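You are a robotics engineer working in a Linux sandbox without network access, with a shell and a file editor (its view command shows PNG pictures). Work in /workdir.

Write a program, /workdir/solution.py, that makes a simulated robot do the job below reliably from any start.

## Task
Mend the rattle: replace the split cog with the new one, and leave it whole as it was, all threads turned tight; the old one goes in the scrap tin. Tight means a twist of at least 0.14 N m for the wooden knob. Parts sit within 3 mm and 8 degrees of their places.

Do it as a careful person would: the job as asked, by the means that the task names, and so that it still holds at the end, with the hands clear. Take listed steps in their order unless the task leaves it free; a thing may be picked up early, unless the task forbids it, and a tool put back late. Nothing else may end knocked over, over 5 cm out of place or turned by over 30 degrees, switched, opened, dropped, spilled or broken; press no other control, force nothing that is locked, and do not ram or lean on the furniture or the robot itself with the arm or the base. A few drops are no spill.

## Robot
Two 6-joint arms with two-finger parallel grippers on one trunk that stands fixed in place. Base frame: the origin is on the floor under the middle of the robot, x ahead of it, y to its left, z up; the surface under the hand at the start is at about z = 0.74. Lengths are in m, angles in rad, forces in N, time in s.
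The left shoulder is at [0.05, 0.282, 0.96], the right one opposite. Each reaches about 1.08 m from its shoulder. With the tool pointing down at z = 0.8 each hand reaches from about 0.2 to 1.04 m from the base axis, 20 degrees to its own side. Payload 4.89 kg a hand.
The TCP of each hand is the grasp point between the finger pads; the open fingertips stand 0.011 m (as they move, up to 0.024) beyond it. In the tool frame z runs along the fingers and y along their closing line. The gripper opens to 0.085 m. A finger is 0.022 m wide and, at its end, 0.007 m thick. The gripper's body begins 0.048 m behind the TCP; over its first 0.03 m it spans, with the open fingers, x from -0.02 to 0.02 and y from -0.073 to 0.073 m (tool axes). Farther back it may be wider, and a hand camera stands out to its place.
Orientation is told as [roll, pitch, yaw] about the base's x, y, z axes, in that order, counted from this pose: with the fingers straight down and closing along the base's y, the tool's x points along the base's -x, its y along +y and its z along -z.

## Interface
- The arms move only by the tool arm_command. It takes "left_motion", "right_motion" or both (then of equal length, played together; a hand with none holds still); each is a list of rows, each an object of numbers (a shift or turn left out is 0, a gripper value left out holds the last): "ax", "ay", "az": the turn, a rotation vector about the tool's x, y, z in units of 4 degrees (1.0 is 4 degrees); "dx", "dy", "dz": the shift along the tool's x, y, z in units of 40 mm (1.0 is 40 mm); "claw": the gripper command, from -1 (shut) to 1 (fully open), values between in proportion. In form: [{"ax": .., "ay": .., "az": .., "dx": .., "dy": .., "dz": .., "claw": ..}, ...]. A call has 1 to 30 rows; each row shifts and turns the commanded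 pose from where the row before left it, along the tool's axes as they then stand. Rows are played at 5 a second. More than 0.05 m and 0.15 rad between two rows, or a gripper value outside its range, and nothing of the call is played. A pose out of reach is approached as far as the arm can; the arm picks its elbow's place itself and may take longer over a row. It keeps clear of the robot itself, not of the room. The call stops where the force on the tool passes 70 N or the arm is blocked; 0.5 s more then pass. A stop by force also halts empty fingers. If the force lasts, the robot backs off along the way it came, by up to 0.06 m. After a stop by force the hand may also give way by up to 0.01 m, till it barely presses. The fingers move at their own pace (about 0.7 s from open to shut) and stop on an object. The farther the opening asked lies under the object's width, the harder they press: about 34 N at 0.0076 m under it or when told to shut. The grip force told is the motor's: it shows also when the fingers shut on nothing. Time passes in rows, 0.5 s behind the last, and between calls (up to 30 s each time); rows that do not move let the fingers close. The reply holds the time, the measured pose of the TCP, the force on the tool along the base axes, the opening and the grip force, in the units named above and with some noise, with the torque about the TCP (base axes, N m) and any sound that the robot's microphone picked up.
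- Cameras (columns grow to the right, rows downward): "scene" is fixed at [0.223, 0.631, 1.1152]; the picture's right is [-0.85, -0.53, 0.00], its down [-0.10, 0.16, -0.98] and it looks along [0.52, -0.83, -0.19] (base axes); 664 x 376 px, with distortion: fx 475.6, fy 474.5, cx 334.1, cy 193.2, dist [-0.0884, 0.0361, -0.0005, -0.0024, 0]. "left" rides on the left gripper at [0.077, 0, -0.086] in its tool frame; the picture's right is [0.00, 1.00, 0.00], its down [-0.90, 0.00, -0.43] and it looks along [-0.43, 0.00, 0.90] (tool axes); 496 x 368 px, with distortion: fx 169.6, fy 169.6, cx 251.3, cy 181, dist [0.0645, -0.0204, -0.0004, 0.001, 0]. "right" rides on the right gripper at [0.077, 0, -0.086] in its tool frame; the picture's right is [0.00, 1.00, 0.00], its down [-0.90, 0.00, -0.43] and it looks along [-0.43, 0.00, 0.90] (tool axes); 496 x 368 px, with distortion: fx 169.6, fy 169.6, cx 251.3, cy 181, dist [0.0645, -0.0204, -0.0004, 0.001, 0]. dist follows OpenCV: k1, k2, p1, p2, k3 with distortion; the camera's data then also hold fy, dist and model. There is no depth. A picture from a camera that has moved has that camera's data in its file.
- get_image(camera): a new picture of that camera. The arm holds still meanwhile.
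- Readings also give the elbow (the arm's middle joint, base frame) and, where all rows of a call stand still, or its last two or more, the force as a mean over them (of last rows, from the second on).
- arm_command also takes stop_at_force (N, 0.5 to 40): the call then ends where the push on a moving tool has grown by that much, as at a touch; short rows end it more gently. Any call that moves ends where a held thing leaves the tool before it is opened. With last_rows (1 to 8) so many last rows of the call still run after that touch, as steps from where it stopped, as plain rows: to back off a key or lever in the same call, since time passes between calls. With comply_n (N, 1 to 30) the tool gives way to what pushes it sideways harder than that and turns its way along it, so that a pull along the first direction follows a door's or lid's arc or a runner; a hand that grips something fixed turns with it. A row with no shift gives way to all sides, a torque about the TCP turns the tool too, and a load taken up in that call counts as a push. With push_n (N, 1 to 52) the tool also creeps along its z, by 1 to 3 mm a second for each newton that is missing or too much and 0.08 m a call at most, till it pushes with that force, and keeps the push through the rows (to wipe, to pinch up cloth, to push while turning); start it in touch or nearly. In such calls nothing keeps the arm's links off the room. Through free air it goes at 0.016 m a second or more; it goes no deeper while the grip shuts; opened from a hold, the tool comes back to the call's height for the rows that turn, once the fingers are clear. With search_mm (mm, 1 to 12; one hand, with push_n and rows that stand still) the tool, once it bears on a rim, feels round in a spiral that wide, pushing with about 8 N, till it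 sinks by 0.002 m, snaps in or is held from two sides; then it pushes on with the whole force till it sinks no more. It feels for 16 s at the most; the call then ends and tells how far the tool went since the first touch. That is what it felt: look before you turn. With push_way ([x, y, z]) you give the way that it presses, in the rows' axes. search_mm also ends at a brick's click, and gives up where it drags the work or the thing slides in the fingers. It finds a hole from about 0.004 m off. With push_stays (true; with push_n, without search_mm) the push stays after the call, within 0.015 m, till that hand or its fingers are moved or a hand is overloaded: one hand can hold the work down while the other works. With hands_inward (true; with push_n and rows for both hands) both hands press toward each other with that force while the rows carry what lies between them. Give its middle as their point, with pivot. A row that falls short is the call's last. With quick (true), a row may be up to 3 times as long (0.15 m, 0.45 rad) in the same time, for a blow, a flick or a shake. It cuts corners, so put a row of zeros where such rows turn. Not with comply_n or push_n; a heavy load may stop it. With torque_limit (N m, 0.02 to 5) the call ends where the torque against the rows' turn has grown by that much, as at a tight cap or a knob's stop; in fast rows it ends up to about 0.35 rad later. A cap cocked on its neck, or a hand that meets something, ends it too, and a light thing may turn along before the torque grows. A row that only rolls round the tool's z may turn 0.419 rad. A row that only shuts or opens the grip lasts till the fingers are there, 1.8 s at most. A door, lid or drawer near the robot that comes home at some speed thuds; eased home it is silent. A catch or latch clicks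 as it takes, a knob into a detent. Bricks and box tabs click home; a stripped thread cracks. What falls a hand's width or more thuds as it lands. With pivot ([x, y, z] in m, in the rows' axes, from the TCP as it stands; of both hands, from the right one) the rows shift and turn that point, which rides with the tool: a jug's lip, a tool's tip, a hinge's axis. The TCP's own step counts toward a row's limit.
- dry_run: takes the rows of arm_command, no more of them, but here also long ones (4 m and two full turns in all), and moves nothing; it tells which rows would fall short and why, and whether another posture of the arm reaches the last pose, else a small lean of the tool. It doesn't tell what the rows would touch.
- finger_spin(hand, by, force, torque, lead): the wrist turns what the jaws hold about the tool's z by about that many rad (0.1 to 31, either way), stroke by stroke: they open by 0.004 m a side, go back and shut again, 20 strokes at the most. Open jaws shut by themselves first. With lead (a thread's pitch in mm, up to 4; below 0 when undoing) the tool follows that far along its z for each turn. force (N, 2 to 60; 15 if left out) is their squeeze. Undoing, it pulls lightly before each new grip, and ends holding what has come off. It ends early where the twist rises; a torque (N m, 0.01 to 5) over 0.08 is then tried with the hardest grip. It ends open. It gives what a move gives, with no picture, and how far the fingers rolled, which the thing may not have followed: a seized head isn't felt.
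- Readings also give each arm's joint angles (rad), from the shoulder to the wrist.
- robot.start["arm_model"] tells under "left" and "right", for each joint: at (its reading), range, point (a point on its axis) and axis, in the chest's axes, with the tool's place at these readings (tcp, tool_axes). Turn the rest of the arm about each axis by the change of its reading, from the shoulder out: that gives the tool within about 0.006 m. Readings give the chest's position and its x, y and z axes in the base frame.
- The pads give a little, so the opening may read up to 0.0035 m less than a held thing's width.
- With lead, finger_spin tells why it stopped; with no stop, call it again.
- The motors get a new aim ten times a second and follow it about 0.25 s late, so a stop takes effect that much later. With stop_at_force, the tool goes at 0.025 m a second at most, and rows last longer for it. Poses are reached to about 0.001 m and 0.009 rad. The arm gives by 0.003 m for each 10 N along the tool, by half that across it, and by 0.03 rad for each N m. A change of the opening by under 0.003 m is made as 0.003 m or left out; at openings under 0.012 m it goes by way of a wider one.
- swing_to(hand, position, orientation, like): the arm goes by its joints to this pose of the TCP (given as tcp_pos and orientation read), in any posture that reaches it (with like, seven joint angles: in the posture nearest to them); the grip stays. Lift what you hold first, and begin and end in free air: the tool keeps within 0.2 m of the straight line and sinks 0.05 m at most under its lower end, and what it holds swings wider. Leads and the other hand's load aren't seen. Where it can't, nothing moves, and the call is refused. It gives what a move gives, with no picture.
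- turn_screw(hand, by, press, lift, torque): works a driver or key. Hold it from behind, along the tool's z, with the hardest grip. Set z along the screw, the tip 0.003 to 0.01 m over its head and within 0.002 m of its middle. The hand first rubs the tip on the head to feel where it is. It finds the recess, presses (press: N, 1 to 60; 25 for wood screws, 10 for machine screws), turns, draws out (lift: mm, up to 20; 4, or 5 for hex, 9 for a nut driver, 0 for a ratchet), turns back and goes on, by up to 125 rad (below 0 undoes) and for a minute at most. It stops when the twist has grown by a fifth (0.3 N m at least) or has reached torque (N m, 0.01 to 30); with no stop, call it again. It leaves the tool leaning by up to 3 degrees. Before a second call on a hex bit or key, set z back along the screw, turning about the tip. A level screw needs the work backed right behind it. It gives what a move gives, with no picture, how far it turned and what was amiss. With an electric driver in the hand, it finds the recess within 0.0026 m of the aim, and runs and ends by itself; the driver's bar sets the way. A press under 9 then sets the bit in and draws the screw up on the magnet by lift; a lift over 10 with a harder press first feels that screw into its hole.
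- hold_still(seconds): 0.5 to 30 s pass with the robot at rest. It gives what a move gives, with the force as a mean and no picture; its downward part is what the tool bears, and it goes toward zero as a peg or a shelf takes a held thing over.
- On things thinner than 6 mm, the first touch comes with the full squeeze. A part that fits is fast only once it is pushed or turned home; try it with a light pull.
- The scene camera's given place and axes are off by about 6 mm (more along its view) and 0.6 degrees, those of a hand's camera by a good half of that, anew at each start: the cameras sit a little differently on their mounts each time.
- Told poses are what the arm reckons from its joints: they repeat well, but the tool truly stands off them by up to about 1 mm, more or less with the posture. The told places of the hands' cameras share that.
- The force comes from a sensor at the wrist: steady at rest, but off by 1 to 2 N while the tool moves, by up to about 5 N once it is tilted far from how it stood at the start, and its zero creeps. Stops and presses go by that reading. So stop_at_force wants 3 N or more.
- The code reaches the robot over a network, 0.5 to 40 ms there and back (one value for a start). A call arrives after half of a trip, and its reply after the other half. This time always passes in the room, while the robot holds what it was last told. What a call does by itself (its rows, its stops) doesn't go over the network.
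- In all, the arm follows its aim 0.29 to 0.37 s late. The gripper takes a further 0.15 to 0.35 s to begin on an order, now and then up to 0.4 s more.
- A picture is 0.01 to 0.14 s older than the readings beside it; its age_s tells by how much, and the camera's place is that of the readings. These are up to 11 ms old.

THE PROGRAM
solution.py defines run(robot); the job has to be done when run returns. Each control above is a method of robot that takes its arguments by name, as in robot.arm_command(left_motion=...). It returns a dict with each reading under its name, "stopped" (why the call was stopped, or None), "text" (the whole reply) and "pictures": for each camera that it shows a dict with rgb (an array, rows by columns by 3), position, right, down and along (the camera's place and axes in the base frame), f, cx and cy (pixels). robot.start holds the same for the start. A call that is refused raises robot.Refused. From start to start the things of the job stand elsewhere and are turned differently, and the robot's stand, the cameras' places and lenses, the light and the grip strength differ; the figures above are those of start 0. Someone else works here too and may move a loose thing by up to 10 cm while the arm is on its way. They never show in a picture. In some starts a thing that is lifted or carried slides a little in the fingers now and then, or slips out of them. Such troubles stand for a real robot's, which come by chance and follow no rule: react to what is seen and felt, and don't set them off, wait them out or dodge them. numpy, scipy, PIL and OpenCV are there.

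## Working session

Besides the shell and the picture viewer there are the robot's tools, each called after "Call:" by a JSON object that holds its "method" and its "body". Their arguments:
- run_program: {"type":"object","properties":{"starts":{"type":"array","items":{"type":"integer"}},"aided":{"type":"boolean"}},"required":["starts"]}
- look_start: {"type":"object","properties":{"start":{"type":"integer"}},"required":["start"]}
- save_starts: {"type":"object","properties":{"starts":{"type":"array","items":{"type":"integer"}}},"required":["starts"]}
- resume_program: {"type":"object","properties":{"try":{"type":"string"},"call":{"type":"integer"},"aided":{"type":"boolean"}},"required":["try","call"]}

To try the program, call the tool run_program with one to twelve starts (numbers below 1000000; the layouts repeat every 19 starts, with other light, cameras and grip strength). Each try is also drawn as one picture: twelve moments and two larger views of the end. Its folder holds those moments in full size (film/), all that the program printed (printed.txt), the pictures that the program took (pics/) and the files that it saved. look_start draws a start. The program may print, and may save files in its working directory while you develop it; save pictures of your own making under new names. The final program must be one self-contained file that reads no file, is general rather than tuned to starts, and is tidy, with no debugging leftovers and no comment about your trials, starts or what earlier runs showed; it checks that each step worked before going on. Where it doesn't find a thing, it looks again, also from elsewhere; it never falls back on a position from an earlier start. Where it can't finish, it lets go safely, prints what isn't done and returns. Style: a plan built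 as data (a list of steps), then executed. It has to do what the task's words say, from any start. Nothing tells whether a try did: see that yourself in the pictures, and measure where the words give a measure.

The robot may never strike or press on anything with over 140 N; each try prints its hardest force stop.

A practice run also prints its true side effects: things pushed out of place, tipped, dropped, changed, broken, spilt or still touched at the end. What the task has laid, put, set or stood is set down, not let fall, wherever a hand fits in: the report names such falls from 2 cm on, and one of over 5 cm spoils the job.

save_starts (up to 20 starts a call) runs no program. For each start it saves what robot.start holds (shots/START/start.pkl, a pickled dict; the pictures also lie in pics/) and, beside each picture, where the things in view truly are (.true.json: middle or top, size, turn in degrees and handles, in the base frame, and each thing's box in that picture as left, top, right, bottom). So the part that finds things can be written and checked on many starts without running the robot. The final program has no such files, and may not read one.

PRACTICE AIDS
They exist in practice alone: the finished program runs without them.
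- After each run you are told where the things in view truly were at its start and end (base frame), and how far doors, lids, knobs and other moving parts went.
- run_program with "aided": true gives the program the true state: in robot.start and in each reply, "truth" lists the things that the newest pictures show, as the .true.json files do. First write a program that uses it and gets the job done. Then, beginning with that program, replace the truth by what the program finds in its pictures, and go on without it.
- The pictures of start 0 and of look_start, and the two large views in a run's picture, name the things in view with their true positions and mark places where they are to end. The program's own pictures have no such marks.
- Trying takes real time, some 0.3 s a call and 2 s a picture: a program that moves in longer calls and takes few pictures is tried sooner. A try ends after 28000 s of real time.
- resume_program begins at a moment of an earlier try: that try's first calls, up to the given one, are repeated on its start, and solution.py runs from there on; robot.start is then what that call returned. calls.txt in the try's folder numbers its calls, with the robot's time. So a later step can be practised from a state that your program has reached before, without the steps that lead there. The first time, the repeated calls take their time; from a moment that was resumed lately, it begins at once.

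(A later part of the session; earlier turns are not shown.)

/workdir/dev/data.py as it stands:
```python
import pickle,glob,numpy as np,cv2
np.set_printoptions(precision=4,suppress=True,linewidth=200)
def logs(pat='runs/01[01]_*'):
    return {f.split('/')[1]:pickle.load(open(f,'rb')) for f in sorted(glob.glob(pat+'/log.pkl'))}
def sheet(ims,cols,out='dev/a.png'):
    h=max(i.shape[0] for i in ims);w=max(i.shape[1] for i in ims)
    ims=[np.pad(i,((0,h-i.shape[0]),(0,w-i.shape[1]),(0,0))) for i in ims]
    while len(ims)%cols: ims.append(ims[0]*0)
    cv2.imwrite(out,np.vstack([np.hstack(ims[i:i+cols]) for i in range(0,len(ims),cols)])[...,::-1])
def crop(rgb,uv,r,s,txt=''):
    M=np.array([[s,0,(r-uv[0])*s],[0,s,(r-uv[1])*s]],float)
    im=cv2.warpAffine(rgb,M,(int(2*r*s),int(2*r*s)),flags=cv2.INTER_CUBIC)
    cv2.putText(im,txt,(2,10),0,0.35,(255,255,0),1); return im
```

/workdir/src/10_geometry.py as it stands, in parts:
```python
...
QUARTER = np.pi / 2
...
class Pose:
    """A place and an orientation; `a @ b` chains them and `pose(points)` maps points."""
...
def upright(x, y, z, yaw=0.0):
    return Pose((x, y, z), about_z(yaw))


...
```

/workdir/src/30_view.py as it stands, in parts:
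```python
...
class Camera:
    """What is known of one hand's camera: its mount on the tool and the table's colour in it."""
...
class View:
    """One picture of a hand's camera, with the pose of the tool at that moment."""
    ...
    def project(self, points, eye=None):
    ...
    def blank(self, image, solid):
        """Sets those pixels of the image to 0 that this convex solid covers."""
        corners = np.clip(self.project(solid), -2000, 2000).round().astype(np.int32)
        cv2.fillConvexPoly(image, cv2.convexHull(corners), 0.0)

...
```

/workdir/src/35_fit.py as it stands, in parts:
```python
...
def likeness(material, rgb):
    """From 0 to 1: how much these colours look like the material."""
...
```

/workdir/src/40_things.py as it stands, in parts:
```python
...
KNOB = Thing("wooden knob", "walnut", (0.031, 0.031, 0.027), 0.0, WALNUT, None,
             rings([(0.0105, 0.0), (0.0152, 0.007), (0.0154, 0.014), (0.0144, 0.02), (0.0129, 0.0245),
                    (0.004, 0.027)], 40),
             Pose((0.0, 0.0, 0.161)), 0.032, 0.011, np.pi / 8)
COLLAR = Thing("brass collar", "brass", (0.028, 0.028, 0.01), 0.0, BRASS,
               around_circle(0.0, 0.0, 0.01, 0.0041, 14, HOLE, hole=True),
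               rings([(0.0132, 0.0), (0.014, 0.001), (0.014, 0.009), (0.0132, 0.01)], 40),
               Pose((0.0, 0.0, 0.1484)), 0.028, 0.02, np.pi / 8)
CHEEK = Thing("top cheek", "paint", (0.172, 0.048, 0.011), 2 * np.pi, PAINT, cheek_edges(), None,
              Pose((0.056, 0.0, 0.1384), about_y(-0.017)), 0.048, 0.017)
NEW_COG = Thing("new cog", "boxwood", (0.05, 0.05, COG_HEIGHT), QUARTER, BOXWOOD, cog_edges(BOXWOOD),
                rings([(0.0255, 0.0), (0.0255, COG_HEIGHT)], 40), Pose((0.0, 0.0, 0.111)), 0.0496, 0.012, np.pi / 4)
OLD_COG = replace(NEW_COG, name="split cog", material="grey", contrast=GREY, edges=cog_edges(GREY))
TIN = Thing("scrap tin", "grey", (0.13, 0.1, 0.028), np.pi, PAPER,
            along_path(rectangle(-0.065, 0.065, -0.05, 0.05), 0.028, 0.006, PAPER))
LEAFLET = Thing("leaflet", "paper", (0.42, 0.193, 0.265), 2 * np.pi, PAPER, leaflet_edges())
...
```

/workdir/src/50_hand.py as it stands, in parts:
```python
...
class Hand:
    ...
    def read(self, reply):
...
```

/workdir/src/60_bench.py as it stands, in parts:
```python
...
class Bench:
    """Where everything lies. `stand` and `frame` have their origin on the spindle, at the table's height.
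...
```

Call:
{"method": "run_program", "body": {"starts": [52,68,69,70,71,72,73,74], "aided": true}}

```text
start 52: the program ran to its end; ended at 933 s after 336 calls; force stops 0; side effects: none; picture: runs/019_start52/film.png
truly, at the start (base frame, m): rattle frame middle [0.7, 0.039, 0.864], turned -90.0 degrees; rattle tongue middle [0.7, 0.018, 0.863], turned -90.0 degrees; cog middle [0.679, -0.145, 0.753], turned 116.0 degrees; top cheek middle [0.7, 0.039, 0.884], turned -90.0 degrees; brass collar middle [0.7, 0.095, 0.893], turned -90.0 degrees; wooden knob middle [0.7, 0.095, 0.914], turned -90.0 degrees; split cog middle [0.7, 0.095, 0.864], turned -90.0 degrees; scrap tin top [0.68, -0.29, 0.744], turned -90.0 degrees; rattle handle middle [0.7, 0.095, 0.831], turned -90.0 degrees; scrap tin middle [0.68, -0.29, 0.754], turned -90.0 degrees; leaflet middle [0.918, 0.032, 0.873], turned -110.0 degrees
truly, at the end (base frame, m): rattle frame middle [0.701, 0.039, 0.864], turned -90.0 degrees; rattle tongue middle [0.701, 0.017, 0.863], turned -90.0 degrees; cog middle [0.701, 0.095, 0.864], turned -180.0 degrees; top cheek middle [0.701, 0.039, 0.884], turned -89.0 degrees; brass collar middle [0.7, 0.095, 0.893], turned -19.0 degrees; wooden knob middle [0.7, 0.095, 0.914], turned 9.0 degrees; split cog middle [0.679, -0.29, 0.757], turned 157.0 degrees; scrap tin top [0.68, -0.29, 0.744], turned -90.0 degrees; rattle handle middle [0.7, 0.095, 0.831], turned -89.0 degrees
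Lost the brass collar (made-up slip); looking for it.
Lost the top cheek (made-up slip); looking for it.
Lost the wooden knob (made-up slip); looking for it.
The rattle is mended.

start 68: the program ran to its end; ended at 1057 s after 497 calls; force stops 0; side effects: none; picture: runs/019_start68/film.png
truly, at the start (base frame, m): rattle frame middle [0.55, 0.039, 0.864], turned -90.0 degrees; rattle tongue middle [0.55, 0.018, 0.863], turned -90.0 degrees; cog middle [0.516, 0.209, 0.753], turned -133.0 degrees; top cheek middle [0.55, 0.039, 0.884], turned -90.0 degrees; brass collar middle [0.55, 0.095, 0.893], turned -90.0 degrees; wooden knob middle [0.55, 0.095, 0.914], turned -90.0 degrees; split cog middle [0.55, 0.095, 0.864], turned -90.0 degrees; scrap tin top [0.49, -0.257, 0.744], turned -103.0 degrees; rattle handle middle [0.55, 0.095, 0.831], turned -90.0 degrees; scrap tin middle [0.49, -0.257, 0.754], turned -103.0 degrees; leaflet middle [0.892, 0.155, 0.873], turned -81.0 degrees
truly, at the end (base frame, m): rattle frame middle [0.55, 0.039, 0.864], turned -90.0 degrees; rattle tongue middle [0.55, 0.018, 0.863], turned -90.0 degrees; cog middle [0.516, 0.21, 0.753], turned -133.0 degrees; top cheek middle [0.543, 0.283, 0.764], turned -173.0 degrees; brass collar middle [0.439, 0.145, 0.745], turned 102.0 degrees; wooden knob middle [0.473, 0.317, 0.753], turned -113.0 degrees; split cog middle [0.55, 0.095, 0.864], turned -90.0 degrees; scrap tin top [0.49, -0.257, 0.744], turned -103.0 degrees; rattle handle middle [0.55, 0.095, 0.831], turned -89.0 degrees; scrap tin middle [0.49, -0.257, 0.754], turned -103.0 degrees
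Lost the brass collar (made-up slip); looking for it.
Lost the top cheek (made-up slip); looking for it.
Could not set the top cheek aside: the fingers find no hold on the top cheek.
Not done: set the top cheek aside; put the split cog in the scrap tin; fit the new cog; fit the top cheek; fit the collar; screw the knob on tight; take the hand away

start 69: the program ran to its end; ended at 813 s after 343 calls; force stops 0; side effects: none; picture: runs/019_start69/film.png
truly, at the start (base frame, m): rattle frame middle [0.65, 0.139, 0.864], turned -90.0 degrees; cog middle [0.575, 0.31, 0.753], turned -77.0 degrees; top cheek middle [0.65, 0.139, 0.884], turned -90.0 degrees; brass collar middle [0.65, 0.195, 0.893], turned -90.0 degrees; wooden knob middle [0.65, 0.195, 0.914], turned -90.0 degrees; split cog middle [0.65, 0.195, 0.864], turned -90.0 degrees; scrap tin top [0.63, -0.19, 0.744], turned -90.0 degrees; scrap tin middle [0.63, -0.19, 0.754], turned -90.0 degrees; rattle handle middle [0.65, 0.195, 0.831], turned -90.0 degrees
truly, at the end (base frame, m): rattle frame middle [0.649, 0.139, 0.864], turned -90.0 degrees; rattle tongue middle [0.649, 0.118, 0.863], turned -90.0 degrees; cog middle [0.575, 0.31, 0.753], turned -77.0 degrees; top cheek middle [0.649, 0.139, 0.884], turned -90.0 degrees; brass collar middle [0.65, 0.195, 0.893], turned -90.0 degrees; wooden knob middle [0.617, 0.399, 0.753], turned -100.0 degrees; split cog middle [0.65, 0.195, 0.864], turned -90.0 degrees; scrap tin top [0.63, -0.19, 0.744], turned -90.0 degrees; rattle handle middle [0.65, 0.195, 0.831], turned -88.0 degrees
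Lost the wooden knob (made-up slip); looking for it.
Could not set the knob aside: the wooden knob cannot be stood upright.
Not done: set the knob aside; set the collar aside; set the top cheek aside; put the split cog in the scrap tin; fit the new cog; fit the top cheek; fit the collar; screw the knob on tight; take the hand away

start 70: the program ran to its end; ended at 671 s after 270 calls; force stops 0; side effects: none; picture: runs/019_start70/film.png
truly, at the start (base frame, m): rattle frame middle [0.7, 0.089, 0.864], turned -90.0 degrees; cog middle [0.787, 0.177, 0.753], turned 134.0 degrees; top cheek middle [0.7, 0.089, 0.884], turned -90.0 degrees; brass collar middle [0.7, 0.145, 0.893], turned -90.0 degrees; wooden knob middle [0.7, 0.145, 0.914], turned -90.0 degrees; split cog middle [0.7, 0.145, 0.864], turned -90.0 degrees; scrap tin top [0.586, -0.008, 0.744], turned -114.0 degrees; scrap tin middle [0.586, -0.008, 0.754], turned -114.0 degrees; rattle handle middle [0.7, 0.145, 0.831], turned -90.0 degrees
truly, at the end (base frame, m): rattle frame middle [0.7, 0.089, 0.864], turned -90.0 degrees; rattle tongue middle [0.7, 0.068, 0.863], turned -90.0 degrees; cog middle [0.701, 0.144, 0.864], turned -90.0 degrees; top cheek middle [0.7, 0.089, 0.884], turned -90.0 degrees; brass collar middle [0.701, 0.145, 0.893], turned -90.0 degrees; wooden knob middle [0.663, 0.164, 0.79], turned 122.0 degrees; split cog middle [0.586, -0.007, 0.757], turned -179.0 degrees; scrap tin top [0.586, -0.008, 0.744], turned -114.0 degrees; rattle handle middle [0.7, 0.145, 0.831], turned -89.0 degrees
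Lost the wooden knob (made-up slip); looking for it.
Lost the top cheek (made-up slip); looking for it.
Lost the wooden knob (made-up slip); looking for it.
Could not screw the knob on tight: the hand cannot get at the wooden knob.
Not done: screw the knob on tight; take the hand away

start 71: the program ran to its end; ended at 948 s after 370 calls; force stops 0; side effects: none; picture: runs/019_start71/film.png
truly, at the start (base frame, m): rattle frame middle [0.7, 0.039, 0.864], turned -90.0 degrees; rattle tongue middle [0.7, 0.018, 0.863], turned -90.0 degrees; cog middle [0.679, -0.145, 0.753], turned 116.0 degrees; top cheek middle [0.7, 0.039, 0.884], turned -90.0 degrees; brass collar middle [0.7, 0.095, 0.893], turned -90.0 degrees; wooden knob middle [0.7, 0.095, 0.914], turned -90.0 degrees; split cog middle [0.7, 0.095, 0.864], turned -90.0 degrees; scrap tin top [0.68, -0.29, 0.744], turned -90.0 degrees; scrap tin middle [0.68, -0.29, 0.754], turned -90.0 degrees; rattle handle middle [0.7, 0.095, 0.831], turned -90.0 degrees
truly, at the end (base frame, m): rattle frame middle [0.699, 0.039, 0.864], turned -90.0 degrees; rattle tongue middle [0.699, 0.018, 0.863], turned -90.0 degrees; cog middle [0.7, 0.095, 0.864], turned 180.0 degrees; top cheek middle [0.7, 0.039, 0.884], turned -90.0 degrees; brass collar middle [0.7, 0.094, 0.893], turned -121.0 degrees; wooden knob middle [0.7, 0.095, 0.914], turned -61.0 degrees; split cog middle [0.681, -0.289, 0.757], turned -45.0 degrees; scrap tin top [0.68, -0.29, 0.744], turned -90.0 degrees; rattle handle middle [0.7, 0.095, 0.831], turned -89.0 degrees
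Lost the split cog (made-up slip); looking for it.
Lost the new cog (made-up slip); looking for it.
Lost the brass collar (made-up slip); looking for it.
The rattle is mended.

start 72: the program ran to its end; ended at 1030 s after 499 calls; force stops 0; side effects: rattle knob on the floor; picture: runs/019_start72/film.png
truly, at the start (base frame, m): rattle frame middle [0.7, 0.089, 0.864], turned -90.0 degrees; rattle tongue middle [0.7, 0.068, 0.863], turned -90.0 degrees; cog middle [0.628, 0.19, 0.753], turned 152.0 degrees; top cheek middle [0.7, 0.089, 0.884], turned -90.0 degrees; brass collar middle [0.7, 0.145, 0.893], turned -90.0 degrees; wooden knob middle [0.7, 0.145, 0.914], turned -90.0 degrees; split cog middle [0.7, 0.145, 0.864], turned -90.0 degrees; scrap tin top [0.581, 0.035, 0.744], turned -92.0 degrees; scrap tin middle [0.581, 0.035, 0.754], turned -92.0 degrees; rattle handle middle [0.7, 0.145, 0.831], turned -90.0 degrees; leaflet middle [0.91, -0.003, 0.873], turned -111.0 degrees
truly, at the end (base frame, m): rattle frame middle [0.7, 0.089, 0.864], turned -90.0 degrees; rattle tongue middle [0.7, 0.067, 0.863], turned -90.0 degrees; cog middle [0.628, 0.19, 0.753], turned 152.0 degrees; top cheek middle [0.7, 0.089, 0.884], turned -90.0 degrees; brass collar middle [0.7, 0.145, 0.893], turned -90.0 degrees; split cog middle [0.7, 0.145, 0.864], turned -90.0 degrees; scrap tin top [0.581, 0.035, 0.744], turned -92.0 degrees; rattle handle middle [0.7, 0.145, 0.831], turned -88.0 degrees; scrap tin middle [0.581, 0.035, 0.754], turned -92.0 degrees
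Lost the wooden knob (made-up slip); looking for it.
Could not set the knob aside: the fingers find no hold on the wooden knob.
Not done: set the knob aside; set the collar aside; set the top cheek aside; put the split cog in the scrap tin; fit the new cog; fit the top cheek; fit the collar; screw the knob on tight; take the hand away

start 73: the program ran to its end; ended at 1316 s after 587 calls; force stops 0; side effects: none; picture: runs/019_start73/film.png
truly, at the start (base frame, m): rattle frame middle [0.65, 0.039, 0.864], turned -90.0 degrees; rattle tongue middle [0.65, 0.018, 0.863], turned -90.0 degrees; cog middle [0.734, -0.128, 0.753], turned -167.0 degrees; top cheek middle [0.65, 0.039, 0.884], turned -90.0 degrees; brass collar middle [0.65, 0.095, 0.893], turned -90.0 degrees; wooden knob middle [0.65, 0.095, 0.914], turned -90.0 degrees; split cog middle [0.65, 0.095, 0.864], turned -90.0 degrees; scrap tin top [0.63, -0.29, 0.744], turned -90.0 degrees; rattle handle middle [0.65, 0.095, 0.831], turned -90.0 degrees; scrap tin middle [0.63, -0.29, 0.754], turned -90.0 degrees; leaflet middle [0.942, 0.035, 0.873], turned -102.0 degrees
truly, at the end (base frame, m): rattle frame middle [0.65, 0.039, 0.864], turned -90.0 degrees; rattle tongue middle [0.65, 0.019, 0.863], turned -90.0 degrees; cog middle [0.65, 0.095, 0.864], turned -90.0 degrees; top cheek middle [0.65, 0.039, 0.884], turned -90.0 degrees; brass collar middle [0.65, 0.095, 0.893], turned -100.0 degrees; wooden knob middle [0.65, 0.095, 0.914], turned -143.0 degrees; split cog middle [0.63, -0.29, 0.757], turned 180.0 degrees; scrap tin top [0.63, -0.29, 0.744], turned -90.0 degrees; rattle handle middle [0.65, 0.095, 0.831], turned -89.0 degrees
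Lost the wooden knob (made-up slip); looking for it.
Lost the top cheek (made-up slip); looking for it.
Lost the brass collar (made-up slip); looking for it.
Lost the wooden knob (it is not between the fingers); looking for it.
The rattle is mended.

start 74: the program ran to its end; ended at 511 s after 185 calls; force stops 0; side effects: rattle old cog was dropped, not set down; picture: runs/019_start74/film.png
truly, at the start (base frame, m): rattle frame middle [0.65, 0.089, 0.864], turned -90.0 degrees; cog middle [0.777, 0.04, 0.753], turned -92.0 degrees; top cheek middle [0.65, 0.089, 0.884], turned -90.0 degrees; brass collar middle [0.65, 0.145, 0.893], turned -90.0 degrees; wooden knob middle [0.65, 0.145, 0.914], turned -90.0 degrees; split cog middle [0.65, 0.145, 0.864], turned -90.0 degrees; scrap tin top [0.63, -0.24, 0.744], turned -90.0 degrees; rattle handle middle [0.65, 0.145, 0.831], turned -90.0 degrees; scrap tin middle [0.63, -0.24, 0.754], turned -90.0 degrees
truly, at the end (base frame, m): rattle frame middle [0.65, 0.089, 0.864], turned -90.0 degrees; rattle tongue middle [0.651, 0.067, 0.863], turned -91.0 degrees; cog middle [0.777, 0.04, 0.753], turned -92.0 degrees; top cheek middle [0.601, 0.495, 0.745], turned -180.0 degrees; brass collar middle [0.581, 0.335, 0.745], turned -89.0 degrees; wooden knob middle [0.6, 0.255, 0.753], turned -112.0 degrees; split cog middle [0.545, 0.21, 0.765], turned 122.0 degrees; rattle handle middle [0.65, 0.145, 0.831], turned -89.0 degrees
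Lost the split cog (made-up slip); looking for it.
Could not put the split cog in the scrap tin: the split cog is nowhere to be seen.
Not done: put the split cog in the scrap tin; fit the new cog; fit the top cheek; fit the collar; screw the knob on tight; take the hand away
```

```bash
cd /workdir && for s in 68 69; do echo "--- $s"; grep -A200 'DROP' runs/019_start$s/trace.txt | grep -v "finger_spin\|surveyed" | cut -c1-170 | head -75;  done
```

```text
--- 68
DROP brass collar at [0.439, 0.145, 0.95] # 54
!! Lost the brass collar (made-up slip); looking for it.
      likeliest 9 [(0.94, [0.442, 0.153, 0.75]), (0.23, [0.464, 0.118, 0.855]), (0.17, [0.474, 0.243, 0.9])]
      likeliest 3 [(0.82, [0.442, 0.148, 0.744])]
   examine brass collar guess [0.442, 0.153, 0.75] -> [0.441, 0.152, 0.745] err [-0.9, 0.2, -0.2] tilt 0/180 pic 20 # 83
      grasp yaw -11 pitch 0 at [0.441, 0.152, 0.765] # 84
      sight brass collar [(0.87, 0.6)]
   still brass collar True ('shift', [0.6, -0.1, -0.0]) err [-0.3, 0.1, -0.2] tilt 0/180 pic 21
    #97 arm_command {'stop_at_force': 3} p [0.4396, 0.1453, 0.7649] F [0.3, 0.1, 0.5] w 0.0275 ['touch']
== set the top cheek aside  #99 t=370.9 cpu 10
      grasp yaw 90 pitch 0 at [0.55, 0.039, 0.901] # 100
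    #108 arm_command {} p [0.5731, 0.3364, 0.9479] F [-0.2, 0.0, -0.2] w 0.068 ['heard: thud']
DROP top cheek at [0.573, 0.336, 0.948] # 108
!! Lost the top cheek (made-up slip); looking for it.
      likeliest 9 [(0.7, [0.541, 0.286, 0.78]), (0.48, [0.588, 0.306, 0.765]), (0.45, [0.548, 0.036, 0.885])]
      likeliest 3 [(0.48, [0.541, 0.299, 0.768])]
   examine top cheek guess [0.541, 0.286, 0.78] -> None  pic 33 # 136
      likeliest 3 [(0.59, [0.551, 0.281, 0.744])]
   examine top cheek guess [0.588, 0.306, 0.765] -> [0.542, 0.278, 0.745] err [1.1, -18.8, -18.7] tilt 0/90 pic 36 # 146
      grasp yaw 7 pitch 0 at [0.542, 0.278, 0.762] # 147
      sight top cheek [(0.14, 8.4)]
   still top cheek False None  pic 37
      likeliest 9 [(0.71, [0.542, 0.288, 0.78]), (0.47, [0.587, 0.318, 0.75]), (0.46, [0.495, 0.28, 0.78])]
      likeliest 3 [(0.48, [0.54, 0.298, 0.768])]
   examine top cheek guess [0.542, 0.288, 0.78] -> [0.543, 0.292, 0.77] err [2.2, -5.4, 5.7] tilt 9/90 pic 49 # 176
      grasp yaw 7 pitch 0 at [0.543, 0.292, 0.787] # 177
      likeliest 9 [(0.7, [0.543, 0.282, 0.78]), (0.48, [0.588, 0.302, 0.765]), (0.46, [0.493, 0.276, 0.78])]
      likeliest 3 [(0.48, [0.541, 0.292, 0.768])]
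   examine top cheek guess [0.543, 0.282, 0.78] -> [0.544, 0.286, 0.77] err [2.1, -5.5, 6.0] tilt 9/90 pic 61 # 210
      grasp yaw 7 pitch 0 at [0.544, 0.286, 0.787] # 211
      likeliest 9 [(0.7, [0.544, 0.279, 0.78]), (0.48, [0.589, 0.296, 0.765]), (0.46, [0.496, 0.271, 0.78])]
      likeliest 3 [(0.5, [0.544, 0.281, 0.759])]
   examine top cheek guess [0.544, 0.279, 0.78] -> [0.547, 0.285, 0.758] err [3.6, -2.2, -5.6] tilt 18/90 pic 73 # 244
      grasp yaw 7 pitch 0 at [0.547, 0.285, 0.775] # 245
      likeliest 9 [(0.7, [0.544, 0.287, 0.765]), (0.46, [0.496, 0.27, 0.78]), (0.46, [0.591, 0.295, 0.765])]
      likeliest 3 [(0.61, [0.549, 0.267, 0.744])]
   examine top cheek guess [0.544, 0.287, 0.765] -> [0.551, 0.267, 0.745] err [8.1, -17.4, -18.7] tilt 0/90 pic 85 # 278
      grasp yaw 7 pitch 0 at [0.551, 0.267, 0.762] # 279
      sight top cheek [(0.13, 12.8)]
   still top cheek False None  pic 86
      likeliest 9 [(0.7, [0.544, 0.276, 0.78]), (0.46, [0.496, 0.269, 0.78]), (0.45, [0.592, 0.296, 0.765])]
      likeliest 3 [(0.5, [0.544, 0.279, 0.759])]
   examine top cheek guess [0.544, 0.276, 0.78] -> [0.547, 0.283, 0.759] err [3.8, -1.1, -5.1] tilt 18/90 pic 98 # 308
      grasp yaw 7 pitch 0 at [0.547, 0.283, 0.776] # 309
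      likeliest 9 [(0.7, [0.545, 0.286, 0.765]), (0.46, [0.497, 0.278, 0.765]), (0.45, [0.592, 0.293, 0.765])]
      likeliest 3 [(0.61, [0.547, 0.266, 0.744])]
   examine top cheek guess [0.545, 0.286, 0.765] -> [0.549, 0.264, 0.745] err [6.3, -18.5, -18.7] tilt 0/90 pic 110 # 342
      grasp yaw 7 pitch 0 at [0.549, 0.264, 0.762] # 343
      sight top cheek [(0.15, 36.5)]
   still top cheek False None  pic 111
      likeliest 9 [(0.7, [0.544, 0.285, 0.765]), (0.46, [0.592, 0.292, 0.765]), (0.45, [0.497, 0.277, 0.765])]
      likeliest 3 [(0.6, [0.547, 0.267, 0.747])]
   examine top cheek guess [0.544, 0.285, 0.765] -> [0.549, 0.265, 0.745] err [5.7, -18.4, -18.7] tilt 0/90 pic 123 # 372
      grasp yaw 7 pitch 0 at [0.549, 0.265, 0.762] # 373
      sight top cheek [(0.14, 36.5)]
   still top cheek False None  pic 124
      likeliest 9 [(0.7, [0.543, 0.285, 0.765]), (0.46, [0.548, 0.037, 0.885]), (0.46, [0.591, 0.292, 0.765])]
      likeliest 3 [(0.6, [0.548, 0.267, 0.744])]
   examine top cheek guess [0.543, 0.285, 0.765] -> [0.548, 0.264, 0.745] err [5.0, -18.6, -18.7] tilt 0/90 pic 136 # 402
      grasp yaw 7 pitch 0 at [0.548, 0.264, 0.762] # 403
      sight top cheek [(0.12, 12.8)]
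   still top cheek False None  pic 137
      likeliest 9 [(0.7, [0.543, 0.285, 0.765]), (0.46, [0.59, 0.292, 0.765]), (0.46, [0.548, 0.037, 0.885])]
      likeliest 3 [(0.6, [0.546, 0.267, 0.747])]
   examine top cheek guess [0.543, 0.285, 0.765] -> [0.549, 0.264, 0.745] err [5.7, -18.5, -18.7] tilt 0/90 pic 149 # 432
      grasp yaw 7 pitch 0 at [0.549, 0.264, 0.762] # 433
      sight top cheek [(0.13, 13.3)]
   still top cheek False None  pic 150
      likeliest 9 [(0.7, [0.544, 0.285, 0.765]), (0.46, [0.592, 0.292, 0.765]), (0.46, [0.497, 0.277, 0.765])]
      likeliest 3 [(0.6, [0.547, 0.267, 0.747])]
   examine top cheek guess [0.544, 0.285, 0.765] -> [0.549, 0.264, 0.745] err [5.7, -18.5, -18.7] tilt 0/90 pic 162 # 462
      grasp yaw 7 pitch 0 at [0.549, 0.264, 0.762] # 463
      sight top cheek [(0.15, 36.4)]
   still top cheek False None  pic 163
      likeliest 9 [(0.7, [0.544, 0.285, 0.765]), (0.46, [0.591, 0.292, 0.765]), (0.45, [0.496, 0.277, 0.765])]
--- 69
DROP wooden knob at [0.644, 0.238, 0.94] # 40
!! Lost the wooden knob (made-up slip); looking for it.
      likeliest 9 [(0.89, [0.702, 0.278, 0.765]), (0.15, [0.666, 0.308, 0.855]), (0.14, [0.654, 0.196, 0.915])]
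      likeliest 3 [(0.47, [0.709, 0.293, 0.777])]
   examine wooden knob guess [0.702, 0.278, 0.765] -> [0.709, 0.291, 0.777] err [5.9, 12.4, 24.0] tilt 90/180 pic 20 # 73
      grasp yaw -108 pitch -36 at [0.711, 0.298, 0.786] # 74
      likeliest 9 [(0.89, [0.705, 0.276, 0.75]), (0.16, [0.673, 0.301, 0.84]), (0.14, [0.645, 0.241, 0.84])]
      likeliest 3 [(0.45, [0.71, 0.288, 0.771])]
   examine wooden knob guess [0.705, 0.276, 0.75] -> [0.708, 0.286, 0.771] err [3.8, 10.7, 17.9] tilt 90/180 pic 32 # 114
      grasp yaw -102 pitch -36 at [0.709, 0.292, 0.78] # 115
      likeliest 9 [(0.87, [0.702, 0.263, 0.75]), (0.16, [0.672, 0.29, 0.84]), (0.13, [0.652, 0.196, 0.915])]
      likeliest 3 [(0.4, [0.708, 0.278, 0.771])]
   examine wooden knob guess [0.702, 0.263, 0.75] -> [0.707, 0.278, 0.769] err [5.6, 14.7, 15.7] tilt 90/180 pic 44 # 156
      grasp yaw -108 pitch -36 at [0.709, 0.284, 0.778] # 157
      likeliest 9 [(0.86, [0.702, 0.257, 0.75]), (0.18, [0.67, 0.284, 0.84]), (0.12, [0.637, 0.317, 0.93])]
      likeliest 3 [(0.4, [0.695, 0.25, 0.744])]
   examine wooden knob guess [0.702, 0.257, 0.75] -> [0.696, 0.246, 0.754] err [-2.6, -10.1, 0.7] tilt 180/180 pic 56 # 198
      grasp yaw -113 pitch -36 at [0.699, 0.252, 0.769] # 199
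    #213 arm_command {'stop_at_force': 3} p [0.6366, 0.4052, 0.7612] F [4.1, 0.8, 0.8] w 0.0316 ['touch']
      likeliest 3 [(0.82, [0.594, 0.408, 0.754])]
   examine wooden knob guess [0.621, 0.405, 0.754] -> [0.595, 0.408, 0.754] err [-0.1, -0.5, 0.7] tilt 180/180 pic 59 # 226
   laid out
      grasp yaw 0 pitch -36 at [0.588, 0.408, 0.769] # 227
    #238 arm_command {'stop_at_force': 3} p [0.636, 0.4049, 0.7616] F [3.9, 0.7, 0.9] w 0.032 ['touch']
      likeliest 3 [(0.9, [0.618, 0.405, 0.757])]
   examine wooden knob guess [0.621, 0.405, 0.754] -> [0.62, 0.404, 0.756] err [1.5, -0.7, -0.4] tilt 90/90 pic 62 # 251
   laid out
      grasp yaw -114 pitch -36 at [0.623, 0.41, 0.767] # 252
    #266 arm_command {'stop_at_force': 3} p [0.6327, 0.4046, 0.7626] F [2.9, 0.6, 1.6] w 0.0308 ['touch']
      likeliest 3 [(0.89, [0.616, 0.402, 0.76])]
   examine wooden knob guess [0.621, 0.405, 0.754] -> [0.618, 0.403, 0.756] err [0.6, 1.0, -0.4] tilt 90/117 pic 65 # 279
   laid out
      grasp yaw -6 pitch 60 at [0.627, 0.402, 0.764] # 280
    #292 arm_command {'stop_at_force': 3} p [0.6126, 0.4074, 0.7676] F [-2.0, 0.9, 1.9] w 0.0308 ['touch']
      likeliest 3 [(0.94, [0.623, 0.402, 0.757])]
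   examine wooden knob guess [0.62, 0.404, 0.754] -> [0.623, 0.403, 0.756] err [1.2, 1.1, -0.4] tilt 90/90 pic 68 # 303
   laid out
      grasp yaw 48 pitch 60 at [0.63, 0.41, 0.764] # 304
    #317 arm_command {'stop_at_force': 3} p [0.6121, 0.4078, 0.7684] F [-1.5, 0.9, 2.8] w 0.0335 ['touch']
      likeliest 3 [(0.83, [0.615, 0.397, 0.754])]
   examine wooden knob guess [0.62, 0.404, 0.754] -> [0.616, 0.397, 0.754] err [-1.1, -2.9, -1.3] tilt 0/157 pic 71 # 328
   laid out
      grasp yaw 0 pitch 0 at [0.616, 0.397, 0.765] # 329
      sight wooden knob [(0.55, 3.7)]
   still wooden knob True ('shift', [2.6, 2.7, 0.0]) err [1.5, -0.2, -1.3] tilt 0/157 pic 72
!! Could not set the knob aside: the wooden knob cannot be stood upright.
!! Not done: set the knob aside; set the collar aside; set the top cheek aside; put the split cog in the scrap tin; fit the new cog; fit the top cheek; fit the collar; sc
    #340 arm_command {'stop_at_force': 3} p [0.621, 0.4047, 0.7638] F [0.5, 0.6, 1.7] w 0.0331 ['touch']
end 343 812.6 cpu 28 dry 49
```

```bash
cd /workdir && f() { grep -v "finger_spin\|surveyed\|sight" | cut -c1-150; }; echo "--- 70"; grep -A200 'DROP' runs/019_start70/trace.txt | f | grep -A7 DROP; echo "--- 72";  grep -A200 'DROP' runs/019_start72/trace.txt | f | head -24; echo "--- 73";  grep -A300 'DROP' runs/019_start73/trace.txt | f | grep -v "likeliest\|load\|still" | head -60; echo "--- 74";  grep -A200 'DROP' runs/019_start74/trace.txt | f | head -14
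```

```text
--- 70
DROP wooden knob at [0.692, 0.166, 0.947] # 40
!! Lost the wooden knob (made-up slip); looking for it.
      likeliest 9 [(0.93, [0.663, 0.235, 0.751]), (0.2, [1.081, 0.3, 0.871]), (0.15, [1.033, 0.28, 0.916])]
      likeliest 3 [(0.87, [0.661, 0.232, 0.754])]
   examine wooden knob guess [0.663, 0.235, 0.751] -> [0.662, 0.234, 0.754] err [-0.2, 0.1, 1.2] tilt 0/0 pic 20 # 71
      grasp yaw -45 pitch 0 at [0.662, 0.234, 0.765] # 72
   still wooden knob True ('shift', [-0.6, 0.2, -0.0]) err [-0.8, 0.3, 1.2] tilt 0/0 pic 21
    #85 arm_command {'stop_at_force': 3} p [0.6514, 0.2548, 0.7655] F [0.5, 0.5, 1.1] w 0.0314 ['touch']
--
DROP top cheek at [0.685, 0.215, 0.949] # 110
!! Lost the top cheek (made-up slip); looking for it.
      likeliest 9 [(0.86, [0.6, 0.14, 0.766]), (0.54, [0.58, 0.095, 0.766]), (0.53, [0.618, 0.185, 0.766])]
      likeliest 3 [(0.77, [0.595, 0.13, 0.769])]
   examine top cheek guess [0.6, 0.14, 0.766] -> [0.6, 0.141, 0.761] err [0.6, -0.1, 0.7] tilt 10/170 pic 33 # 139
      grasp yaw 68 pitch 0 at [0.6, 0.141, 0.778] # 140
    #152 arm_command {'stop_at_force': 3} p [0.6473, 0.4946, 0.7633] F [0.2, 0.3, 0.7] w 0.0481 ['touch']
== put the split cog in the scrap tin  #154 t=470.6 cpu 17
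--
DROP wooden knob at [0.701, 0.146, 0.96] # 238
!! Lost the wooden knob (made-up slip); looking for it.
      likeliest 9 [(0.24, [0.663, 0.166, 0.796]), (0.09, [0.358, 0.126, 0.766]), (0.09, [1.088, 0.208, 0.871])]
      likeliest 3 [(0.69, [0.668, 0.128, 0.787])]
   examine wooden knob guess [0.663, 0.166, 0.796] -> [0.668, 0.13, 0.786] err [4.5, -34.3, -3.8] tilt 0/90 pic 58 # 268
!! Could not screw the knob on tight: the hand cannot get at the wooden knob.
!! Not done: screw the knob on tight; take the hand away
end 270 670.6 cpu 32 dry 34
--- 72
DROP wooden knob at [0.692, 0.179, 0.944] # 40
!! Lost the wooden knob (made-up slip); looking for it.
    #42 arm_command {} p [0.619, 0.0001, 1.119] F [-0.1, -0.2, -0.2] w 0.0852 ['heard: thud, thud']
      likeliest 9 [(0.11, [0.699, 0.149, 0.915]), (0.02, [0.864, 0.187, 0.75]), (0.02, [0.822, 0.174, 0.795])]
      likeliest 3 [(0.28, [0.739, 0.107, 0.936])]
   examine wooden knob guess [0.699, 0.149, 0.915] -> None  pic 20 # 68
      likeliest 3 [(0.0, [0.814, 0.137, 0.729])]
   examine wooden knob guess [0.864, 0.187, 0.75] -> None  pic 23 # 79
      likeliest 3 [(0.4, [0.784, 0.209, 0.816])]
   examine wooden knob guess [0.822, 0.174, 0.795] -> [0.785, 0.209, 0.816] err [863.2, -67.1, 799.5] tilt 0/90 pic 26 # 93
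      grasp yaw 0 pitch 0 at [0.785, 0.209, 0.827] # 94
      likeliest 9 [(0.12, [0.705, 0.144, 0.9]), (0.08, [0.41, 0.222, 0.87]), (0.07, [0.765, 0.587, 0.9])]
      likeliest 3 [(0.41, [0.735, 0.112, 0.879])]
   examine wooden knob guess [0.705, 0.144, 0.9] -> [0.737, 0.113, 0.88] err [815.3, -162.6, 864.1] tilt 0/90 pic 38 # 127
      grasp yaw 0 pitch 0 at [0.737, 0.113, 0.891] # 128
      likeliest 9 [(0.11, [0.703, 0.146, 0.915]), (0.05, [0.41, 0.221, 0.87]), (0.05, [0.453, 0.504, 0.84])]
      likeliest 3 [(0.3, [0.743, 0.104, 0.936])]
   examine wooden knob guess [0.703, 0.146, 0.915] -> None  pic 50 # 161
      likeliest 3 [(0.45, [0.453, 0.184, 0.891])]
   examine wooden knob guess [0.41, 0.221, 0.87] -> [0.453, 0.184, 0.891] err [530.6, -92.3, 874.5] tilt 90/90 pic 53 # 171
      grasp yaw -126 pitch -36 at [0.456, 0.189, 0.899] # 172
      likeliest 9 [(0.11, [0.706, 0.145, 0.9]), (0.04, [0.466, 0.327, 0.93]), (0.04, [0.383, 0.13, 0.795])]
      likeliest 3 [(0.42, [0.736, 0.112, 0.879])]
   examine wooden knob guess [0.706, 0.145, 0.9] -> [0.738, 0.112, 0.88] err [815.6, -163.6, 864.2] tilt 0/90 pic 65 # 208
--- 73
DROP wooden knob at [0.64, 0.117, 0.947] # 40
!! Lost the wooden knob (made-up slip); looking for it.
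   examine wooden knob guess [0.51, 0.502, 0.825] -> [0.47, 0.471, 0.816] err [-57.5, -101.5, 59.8] tilt 0/90 pic 20 # 68
      grasp yaw 0 pitch 0 at [0.47, 0.471, 0.827] # 69
   examine wooden knob guess [0.53, 0.575, 0.75] -> [0.526, 0.573, 0.754] err [-0.5, 0.7, -2.1] tilt 0/90 pic 32 # 102
      grasp yaw 0 pitch 0 at [0.526, 0.573, 0.765] # 103
    #114 arm_command {'stop_at_force': 3} p [0.6003, 0.2055, 0.7645] F [0.3, -0.1, 0.8] w 0.0304 ['touch']
== set the collar aside  #116 t=402.6 cpu 10
      grasp yaw 0 pitch 0 at [0.65, 0.095, 0.914] # 117
    #128 arm_command {'stop_at_force': 3} p [0.621, 0.2848, 0.7652] F [0.3, -0.6, 1.1] w 0.028 ['touch']
== set the top cheek aside  #130 t=427.6 cpu 12
      grasp yaw 90 pitch 0 at [0.65, 0.039, 0.901] # 131
    #142 arm_command {'stop_at_force': 3} p [0.5998, 0.4451, 0.7637] F [0.5, -0.2, 0.3] w 0.048 ['touch']
== put the split cog in the scrap tin  #144 t=456.4 cpu 13
      grasp yaw 90 pitch 0 at [0.65, 0.095, 0.876] # 145
    #163 arm_command {'stop_at_force': 3} p [0.6272, -0.2901, 0.7739] F [0.2, -0.6, 1.4] w 0.0496 ['touch']
== fit the new cog  #165 t=487.7 cpu 17
   frame -0.0 true -90.0
      grasp yaw 13 pitch 0 at [0.734, -0.13, 0.765] # 169
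    #182 arm_command {'stop_at_force': 5} p [0.6498, 0.0956, 0.8761] F [0.1, -0.3, 0.8] w 0.0496 ['touch']
== fit the top cheek  #185 t=520.8 cpu 18
   frame 0.08 true -90.0
      grasp yaw 0 pitch 0 at [0.6, 0.445, 0.763] # 188
    #196 arm_command {} p [0.6002, 0.4447, 0.9578] F [0.4, 0.2, -0.1] w 0.068 ['heard: thud']
DROP top cheek at [0.6, 0.445, 0.958] # 196
!! Lost the top cheek (made-up slip); looking for it.
   examine top cheek guess [0.6, 0.442, 0.75] -> [0.599, 0.445, 0.746] err [0.3, 0.5, 0.9] tilt 0/0 pic 52 # 224
   frame 0.06 true -90.0
      grasp yaw -1 pitch 0 at [0.599, 0.445, 0.763] # 227
    #240 arm_command {'stop_at_force': 5} p [0.6498, 0.0393, 0.9015] F [0.2, 0.6, 1.3] w 0.048 ['touch']
== fit the collar  #243 t=620.0 cpu 24
      grasp yaw 0 pitch 0 at [0.62, 0.285, 0.765] # 244
DROP brass collar at [0.62, 0.285, 0.927] # 253
!! Lost the brass collar (made-up slip); looking for it.
   examine brass collar guess [0.62, 0.282, 0.75] -> [0.619, 0.285, 0.745] err [0.2, 0.6, 0.4] tilt 0/0 pic 69 # 282
      grasp yaw 10 pitch 0 at [0.619, 0.285, 0.765] # 283
    #296 arm_command {'stop_at_force': 5} p [0.6508, 0.0949, 0.9138] F [0.4, 0.2, 1.3] w 0.0275 ['touch']
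== screw the knob on tight  #299 t=710.0 cpu 29
      grasp yaw -23 pitch 0 at [0.601, 0.205, 0.765] # 300
    #314 arm_command {'stop_at_force': 5} p [0.6503, 0.0955, 0.9379] F [0.4, -0.3, 1.5] w 0.0269 ['touch']
    #319 arm_command {'stop_at_force': 5} p [0.6505, 0.0954, 0.9378] F [0.1, -0.7, 1.5] w 0.0269 ['touch']
    #324 arm_command {'stop_at_force': 5} p [0.6524, 0.0953, 0.9376] F [0.3, 0.0, 1.9] w 0.0269 ['touch']
    #329 arm_command {'stop_at_force': 5} p [0.6499, 0.0969, 0.9378] F [0.3, 0.1, 1.1] w 0.0269 ['touch']
    #334 arm_command {'stop_at_force': 5} p [0.6486, 0.0957, 0.9381] F [0.5, 0.0, 1.6] w 0.0269 ['touch']
    #339 arm_command {'stop_at_force': 5} p [0.6507, 0.0938, 0.9377] F [0.2, -0.1, 1.5] w 0.0269 ['touch']
    #345 arm_command {'stop_at_force': 3} p [0.5999, 0.2054, 0.7649] F [0.6, -0.5, 1.1] w 0.0269 ['touch']
   examine wooden knob guess [0.6, 0.205, 0.754] -> [0.597, 0.209, 0.754] err [0.9, 1.7, -2.1] tilt 0/90 pic 82 # 356
   laid out
      grasp yaw 0 pitch 0 at [0.597, 0.209, 0.765] # 357
    #372 arm_command {'stop_at_force': 5} p [0.6505, 0.0953, 0.9373] F [0.4, -0.1, 2.3] w 0.0307 ['touch']
    #377 arm_command {'stop_at_force': 5} p [0.6505, 0.0953, 0.9372] F [0.1, 0.1, 1.7] w 0.0307 ['touch']
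    #382 arm_command {'stop_at_force': 5} p [0.6523, 0.0949, 0.9372] F [0.3, -0.6, 2.0] w 0.0307 ['touch']
    #387 arm_command {'stop_at_force': 5} p [0.6496, 0.0963, 0.937] F [-0.3, 0.2, 1.9] w 0.0307 ['touch']
    #392 arm_command {'stop_at_force': 5} p [0.6487, 0.095, 0.9369] F [0.1, 0.1, 1.9] w 0.0307 ['touch']
    #397 arm_command {'stop_at_force': 5} p [0.6506, 0.0934, 0.9372] F [0.0, -0.1, 1.9] w 0.0307 ['touch']
    #403 arm_command {'stop_at_force': 3} p [0.6, 0.2054, 0.7641] F [0.5, -0.2, 1.9] w 0.0307 ['touch']
   examine wooden knob guess [0.6, 0.206, 0.754] -> [0.601, 0.204, 0.754] err [0.8, 1.7, -2.1] tilt 0/90 pic 92 # 414
   laid out
      grasp yaw -23 pitch 0 at [0.601, 0.204, 0.765] # 415
    #430 arm_command {'stop_at_force': 5} p [0.6504, 0.0948, 0.937] F [0.2, -0.3, 1.8] w 0.0307 ['touch']
--- 74
DROP split cog at [0.646, 0.056, 0.958] # 82
!! Lost the split cog (made-up slip); looking for it.
   still scrap tin True ('shift', [-0.4, -0.0, -0.0]) err [0.1, -0.1, 0.1] tilt 0/0 pic 9
      likeliest 9 [(0.09, [0.559, 0.147, 0.915]), (0.06, [0.649, 0.142, 0.915]), (0.04, [0.859, 0.057, 0.9])]
      likeliest 3 [(0.26, [0.526, 0.107, 0.93])]
   examine split cog guess [0.559, 0.147, 0.915] -> None  pic 22 # 114
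      likeliest 3 [(0.27, [0.686, 0.172, 0.936])]
   examine split cog guess [0.649, 0.142, 0.915] -> None  pic 25 # 124
      likeliest 3 [(0.35, [0.899, 0.044, 0.891])]
   examine split cog guess [0.859, 0.057, 0.9] -> None  pic 28 # 136
      likeliest 9 [(0.09, [0.539, 0.132, 0.93]), (0.06, [0.646, 0.142, 0.915]), (0.06, [0.594, 0.144, 0.93])]
      likeliest 3 [(0.3, [0.496, 0.177, 0.909])]
   examine split cog guess [0.539, 0.132, 0.93] -> None  pic 40 # 163
      likeliest 3 [(0.28, [0.684, 0.172, 0.936])]
```

```bash
cd /workdir && grep -B3 "left the tool" runs/01[3-9]*/trace.txt | grep "left the tool\|grasp\|==" | cut -c1-250; grep -c . runs/019_start72/trace.txt
```

```text
runs/015_start56/trace.txt-== set the collar aside  #38 t=273.4
runs/015_start56/trace.txt-      grasp yaw 0 lean 0
runs/015_start56/trace.txt:    #46 arm_command {'stop_at_force': 20} p [0.7499, 0.1956, 0.9504] F [0.7, -0.4, -0.8] w 0.0 ['stopped in row 8 (left hand): the held thing left the tool; the commanded pose is now the measured one']
runs/016_start60/trace.txt-      grasp yaw 0 lean 0
runs/016_start60/trace.txt:    #107 arm_command {'stop_at_force': 20} p [0.6002, 0.0948, 0.9503] F [0.1, -0.5, 1.4] w 0.0 ['stopped in row 8 (left hand): the held thing left the tool; the commanded pose is now the measured one']
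runs/016_start61/trace.txt-      grasp yaw -16 lean 0
runs/016_start61/trace.txt:    #224 arm_command {} p [0.5731, 0.1104, 0.964] F [0.2, -1.4, -0.5] w 0.0104 ['heard: thud', 'stopped in row 4 (left hand): the held thing left the tool; the commanded pose is now the measured one']
runs/017_start66/trace.txt-      grasp yaw 54 lean 0
runs/017_start66/trace.txt:    #101 arm_command {} p [0.8704, 0.1734, 0.9273] F [0.5, 0.8, -0.3] w 0.0228 ['stopped in row 5 (left hand): the held thing left the tool; the commanded pose is now the measured one']
runs/018_start12/trace.txt-      grasp yaw 0 pitch 0 at [0.599, 0.564, 0.763] # 116
runs/018_start12/trace.txt:    #125 arm_command {} p [0.5988, 0.5646, 0.9095] F [0.5, -0.8, -0.4] w 0.0263 ['stopped in row 4 (left hand): the held thing left the tool; the commanded pose is now the measured one']
runs/018_start56/trace.txt-== put the split cog in the scrap tin  #76 t=334.9 cpu 6
runs/018_start56/trace.txt-      grasp yaw 90 pitch 0 at [0.75, 0.196, 0.876] # 77
runs/018_start56/trace.txt:    #85 arm_command {} p [0.7498, 0.1961, 0.9647] F [1.3, -0.1, -0.3] w 0.0387 ['stopped in row 3 (left hand): the held thing left the tool; the commanded pose is now the measured one']
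runs/018_start57/trace.txt-      grasp yaw 0 pitch 0 at [0.71, 0.426, 0.762] # 126
runs/018_start57/trace.txt:    #133 arm_command {'stop_at_force': 20} p [0.7094, 0.4259, 0.7918] F [-0.4, 0.0, 0.1] w 0.0352 ['stopped in row 7 (left hand): the held thing left the tool; the commanded pose is now the measured one']
81
```

```bash
cd /workdir && cat > dev/env.py <<'E'
import sys,glob,os,pickle
sys.path.insert(0,'/workdir/dev')
from data import *
def build(files): return ''.join(open(f).read() for f in files)
exec(build(sorted(glob.glob('/workdir/src/[0-7]*.py'))+glob.glob('/workdir/dev/tmp_*.py')),globals())
TH={'wooden knob':KNOB,'brass collar':COLLAR,'top cheek':CHEEK,'split cog':OLD_COG,'cog':NEW_COG,'scrap tin':TIN,'leaflet':LEAFLET}
def views(L):
    cam=Camera(Pose(*L[0]['tool']),L[0]['pic']); cam.mount=Pose(*L[-1]['mount'])
    for e in L:
        v=e['view']=View(e['pic'],Pose(*e['tool']),e['opening'],cam)
        if e['load']: v.blank(v.clear,(v.tool@Pose(*e['held']))(TH[e['load']].solid))
    return {'left':cam}
def load(run):
    L=pickle.load(open(glob.glob('/workdir/runs/%s/log.pkl'%run)[0],'rb')); views(L); return L
def bench_of(L,e):
    b=Bench()
    if e.get('stand'): b.stand,b.frame=Pose(*e['stand']),Pose(*e['frame'])
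    else:
        t=L[-1]['all']['rattle handle']['centre']; b.stand=b.frame=upright(t[0],t[1],0.74,-QUARTER)
    b.table=b.stand.p[2]; b.places={TH[n]:Pose(*p) for n,p in e['places'].items()}
    return b
def dots(im,uv,c0,r,s,col=(0,255,0)):
    for p in uv:
        q=((p-c0+r)*s).round().astype(int)
        if 0<=q[0]<im.shape[1] and 0<=q[1]<im.shape[0]: im[q[1],q[0]]=col
def show(e,name,r=45,s=2.6,txt=''):
    v=e['view']; c=v.project(np.array(e['all'][name]['centre'])); lk=(likeness(TH[name].material,v.rgb)*255).astype(np.uint8)
    return [crop(e['pic']['rgb'],c,r,s,txt),crop(np.dstack([lk]*3),c,r,s)]
E
cat > dev/t1.py <<'E'
from env import *
ims=[]
for run,idx,name in (('019_start69',(18,19,20),'wooden knob'),('019_start73',(80,81,82),'wooden knob'),('019_start70',(56,57,58),'wooden knob'),('019_start69',(69,70,71),'wooden knob')):
    L=load(run)
    for i in idx: ims+=show(L[i],name,40,2.5,'%s %d t%d'%(run[-2:],i,L[i]['all'][name]['tilt']))
sheet(ims,6)
L=load('019_start74'); ims=[]
for i in range(10,19):
    if 'split cog' in L[i]['all']: ims+=show(L[i],'split cog',30,3,str(i))
sheet(ims,6,'dev/b.png')
E
python dev/t1.py
```

```text
(no output)
```

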